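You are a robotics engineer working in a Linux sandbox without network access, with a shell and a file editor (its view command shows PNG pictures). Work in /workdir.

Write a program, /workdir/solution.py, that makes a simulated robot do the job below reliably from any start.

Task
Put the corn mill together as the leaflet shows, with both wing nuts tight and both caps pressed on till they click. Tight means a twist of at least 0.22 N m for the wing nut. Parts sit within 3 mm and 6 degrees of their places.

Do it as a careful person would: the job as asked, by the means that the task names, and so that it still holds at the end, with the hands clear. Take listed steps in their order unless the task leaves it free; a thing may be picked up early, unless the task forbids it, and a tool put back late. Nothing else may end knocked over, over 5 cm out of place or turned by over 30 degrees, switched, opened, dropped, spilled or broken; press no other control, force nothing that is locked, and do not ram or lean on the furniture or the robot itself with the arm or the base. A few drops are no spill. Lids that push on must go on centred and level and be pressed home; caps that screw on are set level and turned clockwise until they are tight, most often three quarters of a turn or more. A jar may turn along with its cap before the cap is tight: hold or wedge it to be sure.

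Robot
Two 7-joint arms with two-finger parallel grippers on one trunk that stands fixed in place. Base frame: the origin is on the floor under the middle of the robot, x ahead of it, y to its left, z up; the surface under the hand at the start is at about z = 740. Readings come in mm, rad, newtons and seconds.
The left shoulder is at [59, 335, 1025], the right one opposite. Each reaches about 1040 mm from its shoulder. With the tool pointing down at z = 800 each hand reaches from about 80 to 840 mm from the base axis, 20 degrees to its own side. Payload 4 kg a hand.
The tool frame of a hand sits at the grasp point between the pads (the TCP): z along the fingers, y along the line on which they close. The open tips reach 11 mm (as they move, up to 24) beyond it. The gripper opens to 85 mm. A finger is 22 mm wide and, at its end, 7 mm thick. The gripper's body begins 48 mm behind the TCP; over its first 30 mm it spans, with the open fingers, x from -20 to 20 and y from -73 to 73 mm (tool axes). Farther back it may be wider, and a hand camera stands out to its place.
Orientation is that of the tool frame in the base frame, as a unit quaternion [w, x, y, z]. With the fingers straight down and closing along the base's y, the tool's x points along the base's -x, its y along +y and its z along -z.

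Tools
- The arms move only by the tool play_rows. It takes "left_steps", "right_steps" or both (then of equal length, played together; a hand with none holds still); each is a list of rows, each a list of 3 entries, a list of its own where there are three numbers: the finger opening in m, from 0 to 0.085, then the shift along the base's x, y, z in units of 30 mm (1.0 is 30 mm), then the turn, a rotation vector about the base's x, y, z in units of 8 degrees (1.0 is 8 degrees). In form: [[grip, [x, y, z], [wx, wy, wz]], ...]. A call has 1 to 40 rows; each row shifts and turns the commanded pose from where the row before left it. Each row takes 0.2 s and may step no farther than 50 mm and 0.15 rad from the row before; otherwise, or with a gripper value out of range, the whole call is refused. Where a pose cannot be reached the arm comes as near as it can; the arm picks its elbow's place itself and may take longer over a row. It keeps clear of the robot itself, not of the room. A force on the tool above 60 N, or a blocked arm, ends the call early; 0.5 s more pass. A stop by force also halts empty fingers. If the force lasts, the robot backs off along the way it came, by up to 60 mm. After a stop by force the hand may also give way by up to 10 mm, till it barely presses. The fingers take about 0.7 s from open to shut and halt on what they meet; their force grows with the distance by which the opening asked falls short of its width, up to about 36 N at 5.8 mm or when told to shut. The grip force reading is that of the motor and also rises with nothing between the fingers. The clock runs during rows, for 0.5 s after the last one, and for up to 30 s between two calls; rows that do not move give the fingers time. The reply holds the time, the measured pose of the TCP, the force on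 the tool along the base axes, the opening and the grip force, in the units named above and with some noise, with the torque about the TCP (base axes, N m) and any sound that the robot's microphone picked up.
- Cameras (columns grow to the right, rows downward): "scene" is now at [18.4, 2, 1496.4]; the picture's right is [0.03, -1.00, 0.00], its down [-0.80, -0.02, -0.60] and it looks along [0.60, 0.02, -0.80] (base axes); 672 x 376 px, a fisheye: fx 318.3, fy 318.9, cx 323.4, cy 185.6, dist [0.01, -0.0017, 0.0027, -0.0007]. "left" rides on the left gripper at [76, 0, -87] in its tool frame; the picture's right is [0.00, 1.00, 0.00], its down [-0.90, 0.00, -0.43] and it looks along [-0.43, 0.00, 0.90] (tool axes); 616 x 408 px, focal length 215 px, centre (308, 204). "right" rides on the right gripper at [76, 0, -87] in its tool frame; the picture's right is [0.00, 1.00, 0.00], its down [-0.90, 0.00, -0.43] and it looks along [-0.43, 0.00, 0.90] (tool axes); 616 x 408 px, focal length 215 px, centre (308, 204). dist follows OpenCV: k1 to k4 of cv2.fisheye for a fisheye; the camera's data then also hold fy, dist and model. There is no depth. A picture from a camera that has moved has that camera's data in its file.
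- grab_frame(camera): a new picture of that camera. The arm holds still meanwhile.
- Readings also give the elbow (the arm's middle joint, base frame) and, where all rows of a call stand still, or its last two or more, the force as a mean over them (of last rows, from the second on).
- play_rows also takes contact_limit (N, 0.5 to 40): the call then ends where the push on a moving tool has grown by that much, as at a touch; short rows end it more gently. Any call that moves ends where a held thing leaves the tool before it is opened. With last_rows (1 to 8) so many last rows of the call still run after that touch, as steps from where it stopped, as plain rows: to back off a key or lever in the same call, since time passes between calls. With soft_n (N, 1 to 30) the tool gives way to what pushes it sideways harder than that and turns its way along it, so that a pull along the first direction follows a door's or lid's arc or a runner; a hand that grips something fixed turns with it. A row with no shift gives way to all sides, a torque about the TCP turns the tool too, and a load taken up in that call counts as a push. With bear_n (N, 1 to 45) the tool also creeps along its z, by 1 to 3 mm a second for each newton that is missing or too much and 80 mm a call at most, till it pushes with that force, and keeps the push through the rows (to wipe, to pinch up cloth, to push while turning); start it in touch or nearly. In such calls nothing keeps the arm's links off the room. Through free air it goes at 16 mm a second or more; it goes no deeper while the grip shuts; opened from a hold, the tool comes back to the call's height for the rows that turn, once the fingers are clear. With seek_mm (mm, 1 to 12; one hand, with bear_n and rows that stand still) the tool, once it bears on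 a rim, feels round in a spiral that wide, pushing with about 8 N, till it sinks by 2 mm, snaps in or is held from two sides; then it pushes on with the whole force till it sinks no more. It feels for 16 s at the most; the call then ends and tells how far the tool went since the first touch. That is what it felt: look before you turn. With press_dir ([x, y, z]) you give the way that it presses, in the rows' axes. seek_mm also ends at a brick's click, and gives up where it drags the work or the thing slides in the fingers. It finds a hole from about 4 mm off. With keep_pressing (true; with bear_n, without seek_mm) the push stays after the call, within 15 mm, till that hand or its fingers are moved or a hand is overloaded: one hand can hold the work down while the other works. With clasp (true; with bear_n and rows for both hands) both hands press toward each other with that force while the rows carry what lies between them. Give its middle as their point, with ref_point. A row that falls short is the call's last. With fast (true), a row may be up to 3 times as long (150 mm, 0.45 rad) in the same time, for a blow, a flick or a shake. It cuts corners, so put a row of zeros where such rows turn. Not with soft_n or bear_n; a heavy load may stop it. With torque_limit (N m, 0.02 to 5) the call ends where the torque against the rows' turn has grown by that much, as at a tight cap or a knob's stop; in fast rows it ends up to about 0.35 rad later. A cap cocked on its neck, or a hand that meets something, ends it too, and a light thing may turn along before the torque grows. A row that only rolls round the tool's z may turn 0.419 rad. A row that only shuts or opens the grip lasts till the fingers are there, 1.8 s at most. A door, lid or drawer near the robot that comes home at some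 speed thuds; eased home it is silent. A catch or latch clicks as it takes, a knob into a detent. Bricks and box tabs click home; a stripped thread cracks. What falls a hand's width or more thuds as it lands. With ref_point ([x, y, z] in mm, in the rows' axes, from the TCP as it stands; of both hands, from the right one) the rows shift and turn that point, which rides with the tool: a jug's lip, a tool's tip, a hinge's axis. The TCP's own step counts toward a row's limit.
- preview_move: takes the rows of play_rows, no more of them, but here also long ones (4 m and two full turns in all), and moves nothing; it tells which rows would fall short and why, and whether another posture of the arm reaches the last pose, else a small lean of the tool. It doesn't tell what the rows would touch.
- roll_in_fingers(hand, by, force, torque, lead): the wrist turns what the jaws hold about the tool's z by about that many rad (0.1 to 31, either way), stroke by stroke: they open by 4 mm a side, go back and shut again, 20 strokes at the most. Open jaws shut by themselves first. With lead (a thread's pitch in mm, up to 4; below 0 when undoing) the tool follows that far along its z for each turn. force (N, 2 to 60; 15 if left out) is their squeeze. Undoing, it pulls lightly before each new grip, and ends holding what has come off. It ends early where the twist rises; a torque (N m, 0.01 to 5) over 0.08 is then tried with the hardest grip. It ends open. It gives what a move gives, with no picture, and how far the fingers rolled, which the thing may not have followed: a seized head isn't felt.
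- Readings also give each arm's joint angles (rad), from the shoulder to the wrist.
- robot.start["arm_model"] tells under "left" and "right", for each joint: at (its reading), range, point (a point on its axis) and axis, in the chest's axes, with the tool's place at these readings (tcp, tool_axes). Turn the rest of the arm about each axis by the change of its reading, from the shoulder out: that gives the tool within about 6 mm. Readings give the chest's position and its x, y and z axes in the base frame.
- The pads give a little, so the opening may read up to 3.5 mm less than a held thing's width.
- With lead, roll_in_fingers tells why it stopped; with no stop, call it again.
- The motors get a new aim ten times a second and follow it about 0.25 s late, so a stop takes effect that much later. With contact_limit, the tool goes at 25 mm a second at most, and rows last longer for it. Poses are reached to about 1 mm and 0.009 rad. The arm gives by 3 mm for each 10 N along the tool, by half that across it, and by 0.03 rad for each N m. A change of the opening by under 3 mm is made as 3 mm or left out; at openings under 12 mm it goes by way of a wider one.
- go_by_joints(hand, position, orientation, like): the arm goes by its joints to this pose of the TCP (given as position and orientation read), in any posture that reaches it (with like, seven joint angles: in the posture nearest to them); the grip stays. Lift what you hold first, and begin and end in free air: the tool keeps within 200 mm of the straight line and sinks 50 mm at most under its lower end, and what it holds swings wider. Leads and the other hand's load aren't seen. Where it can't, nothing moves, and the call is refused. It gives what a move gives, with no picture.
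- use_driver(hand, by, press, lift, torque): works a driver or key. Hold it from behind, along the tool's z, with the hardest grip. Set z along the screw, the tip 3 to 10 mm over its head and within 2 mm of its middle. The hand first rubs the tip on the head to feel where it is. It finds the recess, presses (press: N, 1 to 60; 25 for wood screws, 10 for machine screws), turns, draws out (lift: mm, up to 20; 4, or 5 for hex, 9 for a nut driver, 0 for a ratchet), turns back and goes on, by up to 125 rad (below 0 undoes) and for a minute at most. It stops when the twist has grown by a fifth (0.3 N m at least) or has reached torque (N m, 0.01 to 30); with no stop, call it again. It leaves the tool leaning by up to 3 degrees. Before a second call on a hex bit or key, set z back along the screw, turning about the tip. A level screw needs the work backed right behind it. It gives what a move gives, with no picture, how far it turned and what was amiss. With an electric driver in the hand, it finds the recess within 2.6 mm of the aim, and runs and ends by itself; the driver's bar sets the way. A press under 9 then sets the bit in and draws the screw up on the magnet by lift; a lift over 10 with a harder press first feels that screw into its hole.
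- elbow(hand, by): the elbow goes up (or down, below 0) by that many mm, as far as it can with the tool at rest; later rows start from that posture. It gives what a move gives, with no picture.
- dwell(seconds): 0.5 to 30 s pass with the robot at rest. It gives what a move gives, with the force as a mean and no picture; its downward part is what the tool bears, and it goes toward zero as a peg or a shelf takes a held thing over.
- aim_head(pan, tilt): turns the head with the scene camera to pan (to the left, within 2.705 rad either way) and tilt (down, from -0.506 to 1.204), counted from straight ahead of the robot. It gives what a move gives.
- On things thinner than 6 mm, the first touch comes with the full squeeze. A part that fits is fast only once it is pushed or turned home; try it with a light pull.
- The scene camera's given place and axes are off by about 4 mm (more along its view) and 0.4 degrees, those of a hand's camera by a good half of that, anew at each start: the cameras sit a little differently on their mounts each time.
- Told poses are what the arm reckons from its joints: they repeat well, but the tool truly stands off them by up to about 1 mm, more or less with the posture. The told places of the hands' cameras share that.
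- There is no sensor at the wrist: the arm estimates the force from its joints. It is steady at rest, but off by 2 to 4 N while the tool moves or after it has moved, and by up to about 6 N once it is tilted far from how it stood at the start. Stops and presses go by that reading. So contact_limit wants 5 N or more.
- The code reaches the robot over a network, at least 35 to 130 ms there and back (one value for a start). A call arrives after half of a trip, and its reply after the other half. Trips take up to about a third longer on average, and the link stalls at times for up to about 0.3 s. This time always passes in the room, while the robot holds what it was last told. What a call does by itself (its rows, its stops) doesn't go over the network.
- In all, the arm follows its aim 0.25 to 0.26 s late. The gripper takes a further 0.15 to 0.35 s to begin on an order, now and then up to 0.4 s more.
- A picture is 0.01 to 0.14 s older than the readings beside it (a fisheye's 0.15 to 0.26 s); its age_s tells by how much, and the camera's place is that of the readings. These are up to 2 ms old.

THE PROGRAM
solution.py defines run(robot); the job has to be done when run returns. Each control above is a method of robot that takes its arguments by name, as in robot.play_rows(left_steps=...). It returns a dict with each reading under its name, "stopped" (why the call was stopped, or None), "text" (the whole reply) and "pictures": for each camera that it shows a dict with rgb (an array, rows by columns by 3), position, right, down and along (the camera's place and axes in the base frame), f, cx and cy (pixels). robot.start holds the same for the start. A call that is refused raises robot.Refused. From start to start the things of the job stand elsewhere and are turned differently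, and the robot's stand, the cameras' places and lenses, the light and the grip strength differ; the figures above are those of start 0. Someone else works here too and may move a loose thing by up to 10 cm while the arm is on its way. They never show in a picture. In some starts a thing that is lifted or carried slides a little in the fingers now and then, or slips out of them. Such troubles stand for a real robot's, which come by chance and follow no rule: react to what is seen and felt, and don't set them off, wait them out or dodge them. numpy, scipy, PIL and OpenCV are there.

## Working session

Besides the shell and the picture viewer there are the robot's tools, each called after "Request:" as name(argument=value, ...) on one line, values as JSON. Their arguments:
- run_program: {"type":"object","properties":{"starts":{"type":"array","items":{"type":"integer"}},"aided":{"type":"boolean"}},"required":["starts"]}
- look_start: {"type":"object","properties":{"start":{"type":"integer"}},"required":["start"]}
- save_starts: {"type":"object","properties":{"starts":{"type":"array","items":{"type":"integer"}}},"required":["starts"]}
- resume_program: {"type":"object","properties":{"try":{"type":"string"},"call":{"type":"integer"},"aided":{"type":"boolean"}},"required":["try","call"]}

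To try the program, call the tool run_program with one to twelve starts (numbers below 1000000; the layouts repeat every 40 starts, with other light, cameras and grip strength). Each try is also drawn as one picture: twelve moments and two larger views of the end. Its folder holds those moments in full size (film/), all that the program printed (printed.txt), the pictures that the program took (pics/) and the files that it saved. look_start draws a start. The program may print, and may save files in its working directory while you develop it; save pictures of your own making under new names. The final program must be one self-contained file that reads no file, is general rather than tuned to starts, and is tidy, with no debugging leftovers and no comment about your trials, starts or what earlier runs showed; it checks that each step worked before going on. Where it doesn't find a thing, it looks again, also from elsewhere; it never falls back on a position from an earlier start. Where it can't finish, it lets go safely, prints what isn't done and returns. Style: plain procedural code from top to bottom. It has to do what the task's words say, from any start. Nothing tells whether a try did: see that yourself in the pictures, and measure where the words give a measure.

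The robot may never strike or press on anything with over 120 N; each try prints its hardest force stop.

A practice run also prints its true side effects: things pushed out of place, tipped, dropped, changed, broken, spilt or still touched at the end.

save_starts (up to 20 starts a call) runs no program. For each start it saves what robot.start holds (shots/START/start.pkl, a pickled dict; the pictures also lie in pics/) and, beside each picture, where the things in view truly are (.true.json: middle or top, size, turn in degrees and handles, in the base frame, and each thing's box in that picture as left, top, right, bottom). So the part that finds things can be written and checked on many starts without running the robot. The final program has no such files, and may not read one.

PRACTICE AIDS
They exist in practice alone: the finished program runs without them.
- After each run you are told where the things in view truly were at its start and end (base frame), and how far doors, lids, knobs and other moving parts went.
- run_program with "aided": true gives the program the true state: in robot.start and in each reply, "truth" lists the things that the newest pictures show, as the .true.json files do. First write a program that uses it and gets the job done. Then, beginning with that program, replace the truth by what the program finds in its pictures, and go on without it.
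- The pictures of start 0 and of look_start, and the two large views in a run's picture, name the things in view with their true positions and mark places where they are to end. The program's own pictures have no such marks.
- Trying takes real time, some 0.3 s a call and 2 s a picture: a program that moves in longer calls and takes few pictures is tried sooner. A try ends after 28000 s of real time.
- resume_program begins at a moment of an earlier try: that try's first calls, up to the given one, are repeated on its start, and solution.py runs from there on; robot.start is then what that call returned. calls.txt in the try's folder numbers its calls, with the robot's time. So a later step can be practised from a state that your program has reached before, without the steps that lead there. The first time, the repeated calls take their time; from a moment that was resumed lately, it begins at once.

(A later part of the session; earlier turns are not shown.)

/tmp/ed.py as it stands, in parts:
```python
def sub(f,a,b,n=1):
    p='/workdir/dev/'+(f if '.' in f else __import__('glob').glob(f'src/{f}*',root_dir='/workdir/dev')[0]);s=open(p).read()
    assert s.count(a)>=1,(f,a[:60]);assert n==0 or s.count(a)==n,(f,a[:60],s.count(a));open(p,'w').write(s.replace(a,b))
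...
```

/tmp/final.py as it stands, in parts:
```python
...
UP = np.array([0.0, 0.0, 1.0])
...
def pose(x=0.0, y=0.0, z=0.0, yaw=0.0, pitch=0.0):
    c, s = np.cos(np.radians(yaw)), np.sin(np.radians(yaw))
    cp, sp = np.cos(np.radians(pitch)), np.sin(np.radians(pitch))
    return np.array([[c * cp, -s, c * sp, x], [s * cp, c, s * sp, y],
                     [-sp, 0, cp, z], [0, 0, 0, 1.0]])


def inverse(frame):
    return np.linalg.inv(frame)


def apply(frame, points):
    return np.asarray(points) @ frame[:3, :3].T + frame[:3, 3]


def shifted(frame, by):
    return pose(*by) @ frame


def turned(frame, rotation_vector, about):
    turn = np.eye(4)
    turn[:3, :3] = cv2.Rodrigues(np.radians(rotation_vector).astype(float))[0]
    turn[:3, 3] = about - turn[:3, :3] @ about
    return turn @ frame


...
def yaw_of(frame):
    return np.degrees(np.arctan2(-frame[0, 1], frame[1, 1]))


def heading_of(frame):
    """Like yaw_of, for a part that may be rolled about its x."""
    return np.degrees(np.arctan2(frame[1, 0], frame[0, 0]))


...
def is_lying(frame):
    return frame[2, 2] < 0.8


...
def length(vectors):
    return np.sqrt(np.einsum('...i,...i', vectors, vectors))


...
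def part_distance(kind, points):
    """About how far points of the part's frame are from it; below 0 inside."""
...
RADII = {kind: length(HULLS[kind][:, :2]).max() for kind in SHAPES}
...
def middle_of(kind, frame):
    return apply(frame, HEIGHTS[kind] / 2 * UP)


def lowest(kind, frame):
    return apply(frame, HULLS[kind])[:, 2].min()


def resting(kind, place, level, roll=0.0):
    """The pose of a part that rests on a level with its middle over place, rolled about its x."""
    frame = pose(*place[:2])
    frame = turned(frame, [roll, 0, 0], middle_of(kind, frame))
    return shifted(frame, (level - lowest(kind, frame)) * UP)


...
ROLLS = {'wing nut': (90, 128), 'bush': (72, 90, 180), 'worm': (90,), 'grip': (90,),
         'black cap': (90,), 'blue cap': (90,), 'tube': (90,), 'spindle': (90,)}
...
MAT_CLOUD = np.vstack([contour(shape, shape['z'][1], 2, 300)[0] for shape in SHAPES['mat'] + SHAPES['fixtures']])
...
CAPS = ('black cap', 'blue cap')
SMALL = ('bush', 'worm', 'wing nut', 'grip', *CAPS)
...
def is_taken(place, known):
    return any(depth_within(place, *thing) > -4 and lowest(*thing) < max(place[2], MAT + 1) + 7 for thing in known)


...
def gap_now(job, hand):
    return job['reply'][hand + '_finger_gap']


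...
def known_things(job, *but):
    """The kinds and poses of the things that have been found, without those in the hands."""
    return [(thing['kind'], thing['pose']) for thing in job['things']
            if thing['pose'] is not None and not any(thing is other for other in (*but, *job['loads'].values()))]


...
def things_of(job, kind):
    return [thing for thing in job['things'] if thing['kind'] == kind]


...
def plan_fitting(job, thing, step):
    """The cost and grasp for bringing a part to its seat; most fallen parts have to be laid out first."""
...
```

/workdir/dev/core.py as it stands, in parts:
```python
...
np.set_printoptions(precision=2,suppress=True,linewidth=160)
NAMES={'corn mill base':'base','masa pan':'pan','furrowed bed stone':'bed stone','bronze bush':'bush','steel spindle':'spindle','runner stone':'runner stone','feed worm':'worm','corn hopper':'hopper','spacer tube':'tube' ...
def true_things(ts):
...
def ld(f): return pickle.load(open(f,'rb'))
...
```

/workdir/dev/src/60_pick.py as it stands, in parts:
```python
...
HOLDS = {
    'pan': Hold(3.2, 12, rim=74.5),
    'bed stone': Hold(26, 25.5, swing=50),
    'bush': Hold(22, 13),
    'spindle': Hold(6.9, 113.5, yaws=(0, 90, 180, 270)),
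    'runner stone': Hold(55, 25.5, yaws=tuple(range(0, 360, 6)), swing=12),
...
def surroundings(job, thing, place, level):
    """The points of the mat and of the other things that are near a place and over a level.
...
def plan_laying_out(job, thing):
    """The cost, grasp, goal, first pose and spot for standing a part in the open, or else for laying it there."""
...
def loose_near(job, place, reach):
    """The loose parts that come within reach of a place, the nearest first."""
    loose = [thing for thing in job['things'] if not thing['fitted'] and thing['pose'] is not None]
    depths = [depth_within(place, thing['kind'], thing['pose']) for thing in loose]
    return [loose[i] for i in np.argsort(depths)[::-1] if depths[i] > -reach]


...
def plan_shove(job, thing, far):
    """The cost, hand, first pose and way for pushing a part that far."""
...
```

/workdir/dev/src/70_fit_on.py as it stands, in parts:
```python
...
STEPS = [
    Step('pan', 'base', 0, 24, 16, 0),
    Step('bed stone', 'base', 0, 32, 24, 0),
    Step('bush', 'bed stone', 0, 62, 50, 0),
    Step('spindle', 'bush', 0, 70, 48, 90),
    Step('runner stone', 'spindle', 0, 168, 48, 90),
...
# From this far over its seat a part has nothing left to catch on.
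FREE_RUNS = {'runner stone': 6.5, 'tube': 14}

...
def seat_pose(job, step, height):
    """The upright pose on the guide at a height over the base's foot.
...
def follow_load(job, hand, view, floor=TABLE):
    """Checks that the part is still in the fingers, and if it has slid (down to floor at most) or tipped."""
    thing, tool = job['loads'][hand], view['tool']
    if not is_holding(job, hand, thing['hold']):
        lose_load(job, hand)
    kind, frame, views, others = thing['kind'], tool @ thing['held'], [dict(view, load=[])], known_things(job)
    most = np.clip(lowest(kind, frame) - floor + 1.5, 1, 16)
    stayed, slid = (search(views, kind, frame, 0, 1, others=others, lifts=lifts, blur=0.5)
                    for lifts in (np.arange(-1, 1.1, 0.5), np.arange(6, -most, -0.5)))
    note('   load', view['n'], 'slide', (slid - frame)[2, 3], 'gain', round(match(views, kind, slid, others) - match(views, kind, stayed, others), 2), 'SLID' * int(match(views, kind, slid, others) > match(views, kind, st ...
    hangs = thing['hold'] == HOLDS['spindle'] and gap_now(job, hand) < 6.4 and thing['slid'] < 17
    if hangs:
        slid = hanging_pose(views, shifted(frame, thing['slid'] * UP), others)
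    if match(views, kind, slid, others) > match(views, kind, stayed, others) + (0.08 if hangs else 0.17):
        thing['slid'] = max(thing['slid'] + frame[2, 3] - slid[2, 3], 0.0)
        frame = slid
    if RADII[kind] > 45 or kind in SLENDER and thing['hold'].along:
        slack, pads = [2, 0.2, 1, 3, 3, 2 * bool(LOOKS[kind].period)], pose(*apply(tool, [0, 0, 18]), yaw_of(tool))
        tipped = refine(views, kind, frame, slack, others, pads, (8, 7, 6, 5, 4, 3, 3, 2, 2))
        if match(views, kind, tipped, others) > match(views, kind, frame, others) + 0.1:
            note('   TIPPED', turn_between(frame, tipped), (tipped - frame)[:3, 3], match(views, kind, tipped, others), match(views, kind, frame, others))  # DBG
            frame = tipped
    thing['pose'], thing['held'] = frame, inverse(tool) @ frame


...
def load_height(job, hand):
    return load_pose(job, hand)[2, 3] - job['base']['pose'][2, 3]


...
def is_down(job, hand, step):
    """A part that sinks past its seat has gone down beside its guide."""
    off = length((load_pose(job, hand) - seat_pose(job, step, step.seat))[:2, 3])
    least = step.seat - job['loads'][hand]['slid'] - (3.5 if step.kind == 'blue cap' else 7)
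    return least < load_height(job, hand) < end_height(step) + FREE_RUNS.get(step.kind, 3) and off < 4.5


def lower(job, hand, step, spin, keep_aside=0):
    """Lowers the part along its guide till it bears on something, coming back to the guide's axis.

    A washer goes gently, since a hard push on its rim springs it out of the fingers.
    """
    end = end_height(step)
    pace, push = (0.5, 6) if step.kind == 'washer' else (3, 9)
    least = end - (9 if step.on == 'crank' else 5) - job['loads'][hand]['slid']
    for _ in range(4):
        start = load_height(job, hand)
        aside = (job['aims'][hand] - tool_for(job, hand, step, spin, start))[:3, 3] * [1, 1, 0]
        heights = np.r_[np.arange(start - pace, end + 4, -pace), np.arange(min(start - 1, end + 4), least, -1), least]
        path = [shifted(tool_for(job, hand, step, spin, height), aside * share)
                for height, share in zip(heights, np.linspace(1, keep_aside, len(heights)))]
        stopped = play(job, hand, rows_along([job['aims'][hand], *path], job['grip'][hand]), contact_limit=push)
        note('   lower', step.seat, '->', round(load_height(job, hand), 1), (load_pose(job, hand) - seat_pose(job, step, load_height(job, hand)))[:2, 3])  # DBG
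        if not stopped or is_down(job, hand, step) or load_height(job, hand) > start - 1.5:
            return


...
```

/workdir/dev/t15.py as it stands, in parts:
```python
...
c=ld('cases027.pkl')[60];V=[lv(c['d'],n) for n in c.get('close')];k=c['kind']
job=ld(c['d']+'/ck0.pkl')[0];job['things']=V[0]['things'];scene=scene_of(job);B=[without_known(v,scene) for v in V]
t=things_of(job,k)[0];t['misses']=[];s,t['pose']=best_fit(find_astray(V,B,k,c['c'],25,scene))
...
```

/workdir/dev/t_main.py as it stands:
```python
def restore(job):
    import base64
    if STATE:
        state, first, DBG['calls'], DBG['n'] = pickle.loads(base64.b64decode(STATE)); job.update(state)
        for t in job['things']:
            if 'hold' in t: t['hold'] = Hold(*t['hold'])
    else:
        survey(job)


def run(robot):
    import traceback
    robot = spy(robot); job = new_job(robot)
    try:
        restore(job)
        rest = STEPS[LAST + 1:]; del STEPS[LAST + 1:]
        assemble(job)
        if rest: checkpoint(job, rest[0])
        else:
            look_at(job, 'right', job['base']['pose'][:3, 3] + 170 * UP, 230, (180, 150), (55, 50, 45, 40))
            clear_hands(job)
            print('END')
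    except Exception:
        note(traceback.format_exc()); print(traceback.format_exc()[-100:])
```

View /tmp/m.png

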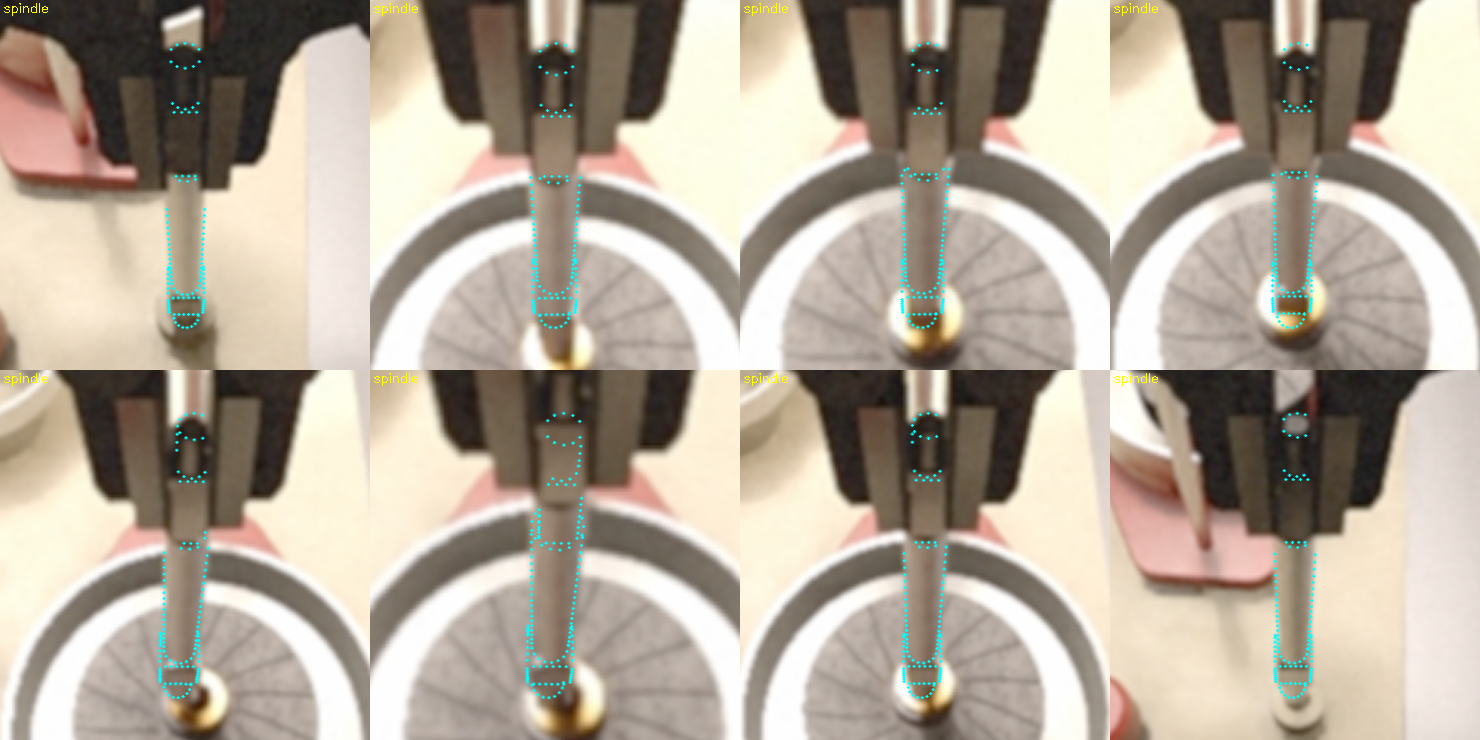

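```bash
cd /workdir/dev; cat > a_.py <<'E'
from ed import *
sub('70', "FREE_RUNS = {'runner stone': 6.5, 'tube': 14}", "FREE_RUNS = {'spindle': 12, 'runner stone': 6.5, 'tube': 14}")
sub('70', "        if not stopped or is_down(job, hand, step) or load_height(job, hand) > start - 1.5:", "        if not stopped or not end + 3 < load_height(job, hand) < start - 1.5:")
sub('70', "(0.08 if hangs else 0.17)", "(0.06 if by_top else 0.17)")
sub('70', """    hangs = thing['hold'] == HOLDS['spindle'] and gap_now(job, hand) < 6.4 and thing['slid'] < 17
    if hangs:
""", """    if by_top and gap_now(job, hand) < 6.4 and thing['slid'] < 19.5:
""")
sub('70', """    most = np.clip(lowest(kind, frame) - floor + 1.5, 1, 16)
""", """    by_top = thing['hold'] == HOLDS['spindle']
    most = np.clip(lowest(kind, frame) - floor + 1.5, 1, 19 if by_top else 16)
""")
E
python3 a_.py; grep -n "^def follow_load" -A26 src/70_fit_on.py | grep -v DBG | cut -d- -f2-; for d in ../runs/0[3-4]*; do awk -v d=$(basename $d) '/^== step/{s=$4 $5; f=($3 ~ /h/)} f && /^   load/{ if ($4<-3 && $6<0.17) printf "%s %s %s/%s\n", d, s, $4,$6; f=0}' $d/log.txt 2>/dev/null; done | sed 's/start//; s/call//' | sort -k2 | tr '\n' '|'
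```

```text
167:def follow_load(job, hand, view, floor=TABLE):
    """Checks that the part is still in the fingers, and if it has slid (down to floor at most) or tipped."""
    thing, tool = job['loads'][hand], view['tool']
    if not is_holding(job, hand, thing['hold']):
        lose_load(job, hand)
    kind, frame, views, others = thing['kind'], tool @ thing['held'], [dict(view, load=[])], known_things(job)
    by_top = thing['hold'] == HOLDS['spindle']
    most = np.clip(lowest(kind, frame) - floor + 1.5, 1, 19 if by_top else 16)
    stayed, slid = (search(views, kind, frame, 0, 1, others=others, lifts=lifts, blur=0.5)
                    for lifts in (np.arange(-1, 1.1, 0.5), np.arange(6, -most, -0.5)))
    if by_top and gap_now(job, hand) < 6.4 and thing['slid'] < 19.5:
        slid = hanging_pose(views, shifted(frame, thing['slid'] * UP), others)
    if match(views, kind, slid, others) > match(views, kind, stayed, others) + (0.06 if by_top else 0.17):
        thing['slid'] = max(thing['slid'] + frame[2, 3] - slid[2, 3], 0.0)
        frame = slid
    if RADII[kind] > 45 or kind in SLENDER and thing['hold'].along:
        slack, pads = [2, 0.2, 1, 3, 3, 2 * bool(LOOKS[kind].period)], pose(*apply(tool, [0, 0, 18]), yaw_of(tool))
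        tipped = refine(views, kind, frame, slack, others, pads, (8, 7, 6, 5, 4, 3, 3, 2, 2))
        if match(views, kind, tipped, others) > match(views, kind, frame, others) + 0.1:
            frame = tipped
    thing['pose'], thing['held'] = frame, inverse(tool) @ frame


def load_pose(job, hand):
    return tool_now(job, hand) @ job['loads'][hand]['held']
049_29 blackcap -12/-0|035_97 bluecap -11/-0.01|048_168 bluecap -13/-0.06|048_161 bush -3.5/0.08|045_134 crank -3.5/0.06|035_88 crank -6/0.1|048_165 pan -12/0.13|035_97 pan -4.5/0.05|045_22 pan -4.5/0.06|049_32 pan -4.5/0.09|049_36 pan -4/-0.01|045_135 pan -4/0.02|049_30 pan -4/0.04|049_27 pan -4/0.09|035_95 pan -4/0.13|049_33 pan -5/0.1|035_92 pan -6/0.11|048_168 pan -7.5/0.05|049_37 pan -7.5/0.16|045_21 pan -7/0.13|045_122 runnerstone -3.5/0.09|035_94 runnerstone -6/0.03|045_122 spindle -15.5/0.07|049_32 spindle -15.5/0.1|049_28 spindle -3.5/0.04|048_165 spindle -9/0.08|045_133 tube -10/0.09|045_22 tube -5.5/0.16|035_81 worm -4/0.01|048_172 worm -4/0.02|
```

```bash
cd /workdir/dev; sed -i "s/    by_top = thing\['hold'\] == HOLDS\['spindle'\]/    by_top = kind in SLENDER and not thing['hold'].along/" src/70_fit_on.py; cat build.py | head -30; python3 build.py from=049_start26:15
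```

```text
# build.py final | build.py [last=N] [from=RUN:TAG] [extra.py ...]
import sys,glob,base64,pickle
src=''.join(open(f).read() for f in sorted(glob.glob('/workdir/dev/src/*.py')))
opt=dict(a.split('=') for a in sys.argv[1:] if '=' in a);extra=[a for a in sys.argv[1:] if a.endswith('.py')] or ['/workdir/dev/t_main.py']
if sys.argv[1:]==['final']:
    src=''.join(l for l in src.splitlines(True) if not l.rstrip().endswith('# DBG'))
else:
    state=None
    if 'from' in opt:
        r,t=opt['from'].split(':');d=glob.glob(f'/workdir/runs/{r}')[0];raw=open(f'{d}/ck{t}.pkl','rb').read();state=base64.b64encode(raw);print('resume',d.split('/')[-1],'call',pickle.loads(raw)[2])
    src+=open('/workdir/dev/dbg.py').read()+f'\n\nSTATE={state!r}\nLAST={opt.get("last",99)}\nMOST={opt.get("most",1500)}\n'+''.join('\n\n'+open(f).read() for f in extra)
compile(src,'s','exec');open('/workdir/solution.py','w').write(src);print(src.count('\n'),'lines')
resume 049_start26 call 694
2858 lines
```

Request:
resume_program(try="049_start26", call=694)

```text
start 26: the program ran to its end; ended at 1601 s after 127 calls; force stops 0; side effects: none; picture: runs/050_start26/film.png
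truly, at the start (base frame, mm): corn mill base middle [550.0, 153.0, 832.0], turned -94.0 degrees; masa pan middle [606.0, 545.0, 768.0], turned 25.0 degrees; furrowed bed stone middle [613.0, 359.0, 769.0], turned -173.0 degrees; bronze bush middle [446.0, 245.0, 760.0], turned -94.0 degrees; bronze bush middle [443.0, 195.0, 760.0], turned -94.0 degrees; steel spindle middle [589.0, -20.0, 822.0], turned -94.0 degrees; runner stone middle [414.0, 540.0, 769.0], turned -101.0 degrees; feed worm middle [439.0, 140.0, 765.0], turned -94.0 degrees; corn hopper middle [414.0, 367.0, 780.0], turned 174.0 degrees; spacer tube middle [585.0, -80.0, 811.0], turned -94.0 degrees; spacer tube middle [582.0, -135.0, 811.0], turned -94.0 degrees; bridge bar middle [379.0, 144.0, 762.0], turned -94.0 degrees; washer middle [368.0, -35.0, 758.0], turned -94.0 degrees; washer middle [364.0, -85.0, 758.0], turned -94.0 degrees; crank arm middle [488.0, -61.0, 788.0], turned 87.0 degrees; wooden crank grip middle [531.0, -138.0, 772.0], turned -30.0 degrees
truly, at the end (base frame, mm): corn mill base middle [550.0, 153.0, 832.0], turned -94.0 degrees; masa pan middle [551.0, 153.0, 784.0], turned 22.0 degrees; furrowed bed stone middle [550.0, 154.0, 793.0], turned 175.0 degrees; bronze bush middle [549.0, 153.0, 896.0], turned -49.0 degrees; runner stone middle [550.0, 154.0, 817.0], turned -3.0 degrees; feed worm middle [550.0, 154.0, 852.0], turned -93.0 degrees; corn hopper middle [550.0, 154.0, 852.0], turned 16.0 degrees; spacer tube middle [557.0, 251.0, 827.0], turned -107.0 degrees; spacer tube middle [544.0, 56.0, 827.0], turned -92.0 degrees; bridge bar middle [550.0, 153.0, 893.0], turned -94.0 degrees; crank arm middle [548.0, 136.0, 948.0], turned -93.0 degrees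; wooden crank grip middle [544.0, 64.0, 953.0], turned -60.0 degrees; wing nut middle [544.0, 55.0, 909.0], turned 25.0 degrees; wing nut middle [557.0, 251.0, 909.0], turned 45.0 degrees; black spindle cap middle [549.0, 154.0, 940.0], turned 136.0 degrees; blue grip cap middle [544.0, 63.0, 984.0], turned 107.0 degrees
END
```

```bash
cd /workdir/dev; cat > a_.py <<'E'
from core import *
import matplotlib
E
python3 a_.py 2>&1 | tail -1; cat > a_.py <<'E'
from core import *
D={}
for d in sorted(glob.glob('/workdir/runs/0[2-4]*')):
    if os.path.exists(d+'/ck0.pkl'): D[int(d.split('start')[1])%40]=d
print(len(D))
im=np.full((620,1400,3),255,np.uint8); P=lambda p:(int(700+p[0]*1.2),int(290-p[1]*1.2))
for p in MAT_CLOUD: cv2.circle(im,P(p),1,(0,0,0),-1)
col={'pan':(200,200,0),'bed stone':(120,120,120),'runner stone':(0,60,120),'hopper':(200,0,200),'bush':(0,160,255),'worm':(0,200,0),'crank':(0,0,255),'grip':(0,120,160),'wing nut':(0,220,220),'black cap':(0,0,0),'blue cap':(255,0,0),'base':(80,80,255)}
out={}
for s,d in D.items():
    try: job=ld(d+'/ck0.pkl')[0]
    except Exception as e: print(s,e); continue
    for t in job['things']:
        if t['pose'] is None: continue
        f=inverse(job['mat'])@t['pose']; k=t['kind']; out.setdefault(k,[]).append(f)
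        c=col.get(k,(255,150,150))
        cv2.circle(im,P(middle_of(k,f)),7 if is_lying(f) else 4,c,2 if is_lying(f) else -1)
        if k=='crank': cv2.line(im,P(apply(f,[-45,0,0])),P(apply(f,[90,0,0])),c,1)
for i,(k,c) in enumerate(col.items()): cv2.putText(im,k,(10+i*110,15),0,.5,c,1)
cv2.imwrite('/tmp/m.png',im); pickle.dump((D,out),open('/tmp/lay.pkl','wb'))
print([ (round(f[0,3]),round(f[1,3]),round(yaw_of(f))) for f in out['base'] if length(f[:2,3])>3 or abs(yaw_of(f))>2])
E
python3 a_.py
```

```text
ModuleNotFoundError: No module named 'matplotlib'
38
[(15, 31, 5), (-4, 52, -8), (-1, 42, 9), (-11, 33, 0), (8, 10, 15)]
```

View /tmp/m.png

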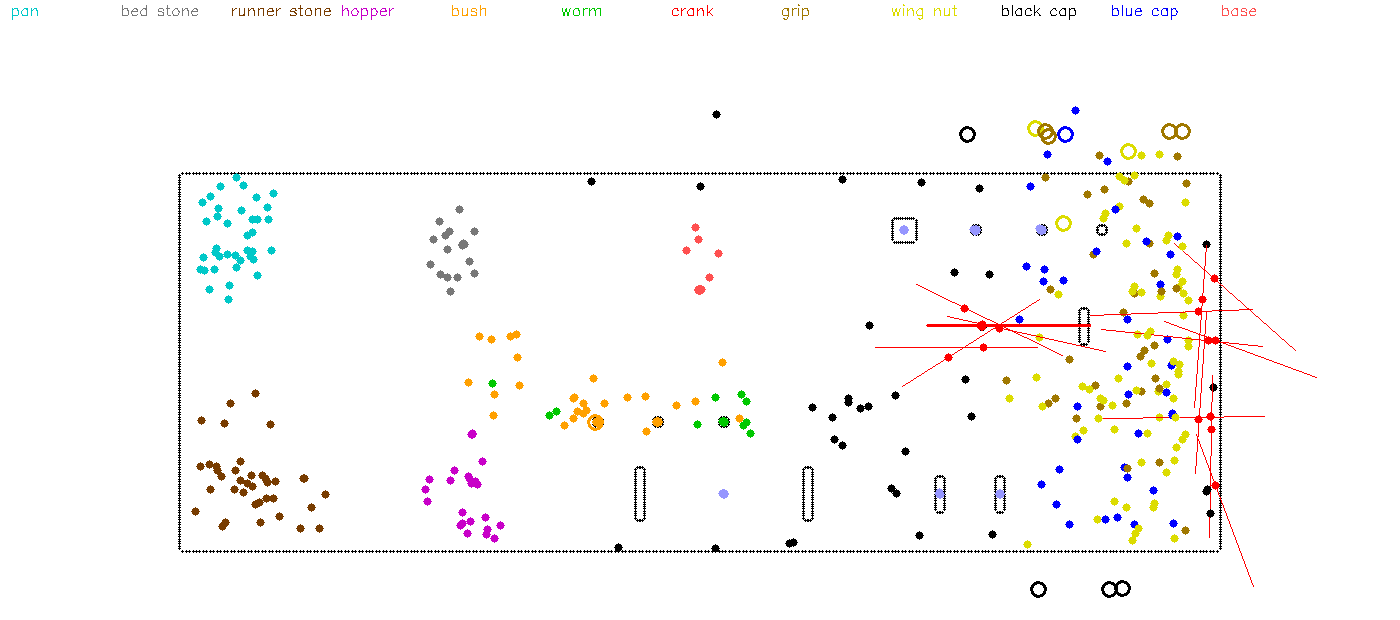

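```bash
cd /workdir/dev; nproc; cat > mc.py <<'E'
from core import *
from multiprocessing import Pool
D,OUT=ld('/tmp/lay.pkl')
RUNS=[d for d in sorted(glob.glob('/workdir/runs/04[589]*')) if os.path.exists(d+'/ck18.pkl')]
def one(a):
    i,seed=a; rng=np.random.default_rng(seed*100+i); step=STEPS[i]; kind=step.kind
    d=RUNS[rng.integers(len(RUNS))]; job=ld(f'{d}/ck{i}.pkl')[0]
    t=[t for t in things_of(job,kind) if not t['fitted']][0]; t['misses']=[]
    for _ in range(200):
        f=OUT[kind][rng.integers(len(OUT[kind]))]; p=middle_of(kind,f)[:2]+rng.normal(0,30,2)
        lim=0 if RADII[kind]<20 or kind=='crank' else 15
        on=abs(p[0])<434-lim and -217+lim<p[1]<97-lim
        if not on and (RADII[kind]>20 or p[1]<-255): continue
        roll=rng.choice([0,0,0,*ROLLS.get(kind,(0,))]+[180]*(kind in CAPS)) if kind in SMALL else 0
        f=job['mat']@turned(resting(kind,np.r_[p,0],0 if on else -10,roll),rng.uniform(0,360)*UP,np.r_[p,0])
        cloud=surroundings(job,t,f[:3,3],lowest(kind,f)+0.5)
        low=cloud*[1,1,0]+(lowest(kind,f)+4)*UP
        if part_distance(kind,apply(inverse(f),np.vstack([cloud,low]))).min()>3 and not is_taken(middle_of(kind,f),known_things(job,t)): break
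    t['pose']=f; t['seat']=seat_pose(job,step,step.seat); tag=f"{d[-9:]} {p.round()} roll {roll} hd {heading_of(inverse(job['mat'])@f):.0f}"
    for n in range(5):
        c,g=plan_fitting(job,t,step)
        if g: return i,seed,n,tag
        others=[o for o in loose_near(job,middle_of(kind,t['pose']),110) if o is not t]
        for m in [t,*others]:
            _,g,goal,m['pose'],spot=plan_laying_out(job,m)
            if g:
                m['pose']=goal if is_lying(goal) else pose(*spot,heading_of(goal)); break
        else:
            c,h,tool,way=plan_shove(job,t,35)
            if not h: return i,seed,-1,tag
            tag+=' shove'; t['pose']=shifted(t['pose'],30*way)
    return i,seed,-2,tag
if __name__=='__main__':
    N=int(sys.argv[1])
    for i in map(int,sys.argv[2:]):
        t0=time.time(); rs=Pool(4).map(one,[(i,s) for s in range(N)],1)
        print(i,STEPS[i].kind,sorted(collections.Counter(r[2] for r in rs).items()),'shoves',sum('shove' in r[3] for r in rs),round(time.time()-t0),flush=True)
        for r in [r for r in rs if r[2]<0][:6]: print('    ',*r[1:],flush=True)
E
OMP_NUM_THREADS=1 timeout 560 python3 mc.py 100 0 1 2 4 5 6 15 13 16 17 18
```

```text
2
0 pan [(0, 100)] shoves 0 16
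1 bed stone [(0, 100)] shoves 0 19
2 bush [(-2, 3), (0, 52), (1, 5), (2, 18), (3, 12), (4, 10)] shoves 3 343
     56 -2 _start172 [  -8. -110.] roll 90 hd 161 shove
     76 -2 _start164 [-38. -85.] roll 72 hd 119 shove
     81 -2 5_start25 [ -56. -102.] roll 72 hd 61 shove
4 runner stone [(0, 100)] shoves 0 125
```

```bash
cd /workdir/dev; pkill -f mc.py; sed -i 's/Pool(4)/Pool(2)/; s/if kind in SMALL else 0$/if kind in SMALL and seed%8==0 else 0/' mc.py; OMP_NUM_THREADS=1 nohup python3 mc.py 120 15 6 5 13 16 17 18 > /tmp/mc.txt 2>&1 &
sleep 560; cat /tmp/mc.txt
```

```text
15 crank [(0, 119), (1, 1)] shoves 0 19
6 hopper [(0, 120)] shoves 0 112
5 worm [(0, 117), (1, 2), (2, 1)] shoves 0 253
13 wing nut [(0, 113), (1, 5), (2, 2)] shoves 0 32
16 black cap [(0, 119), (2, 1)] shoves 0 60
17 grip [(0, 119), (1, 1)] shoves 0 34
```

```bash
cd /workdir/dev; sleep 30; tail -3 /tmp/mc.txt; python3 build.py; cp -r src src_051
```

```text
16 black cap [(0, 119), (2, 1)] shoves 0 60
17 grip [(0, 119), (1, 1)] shoves 0 34
18 blue cap [(0, 117), (1, 3)] shoves 0 78
2858 lines
```

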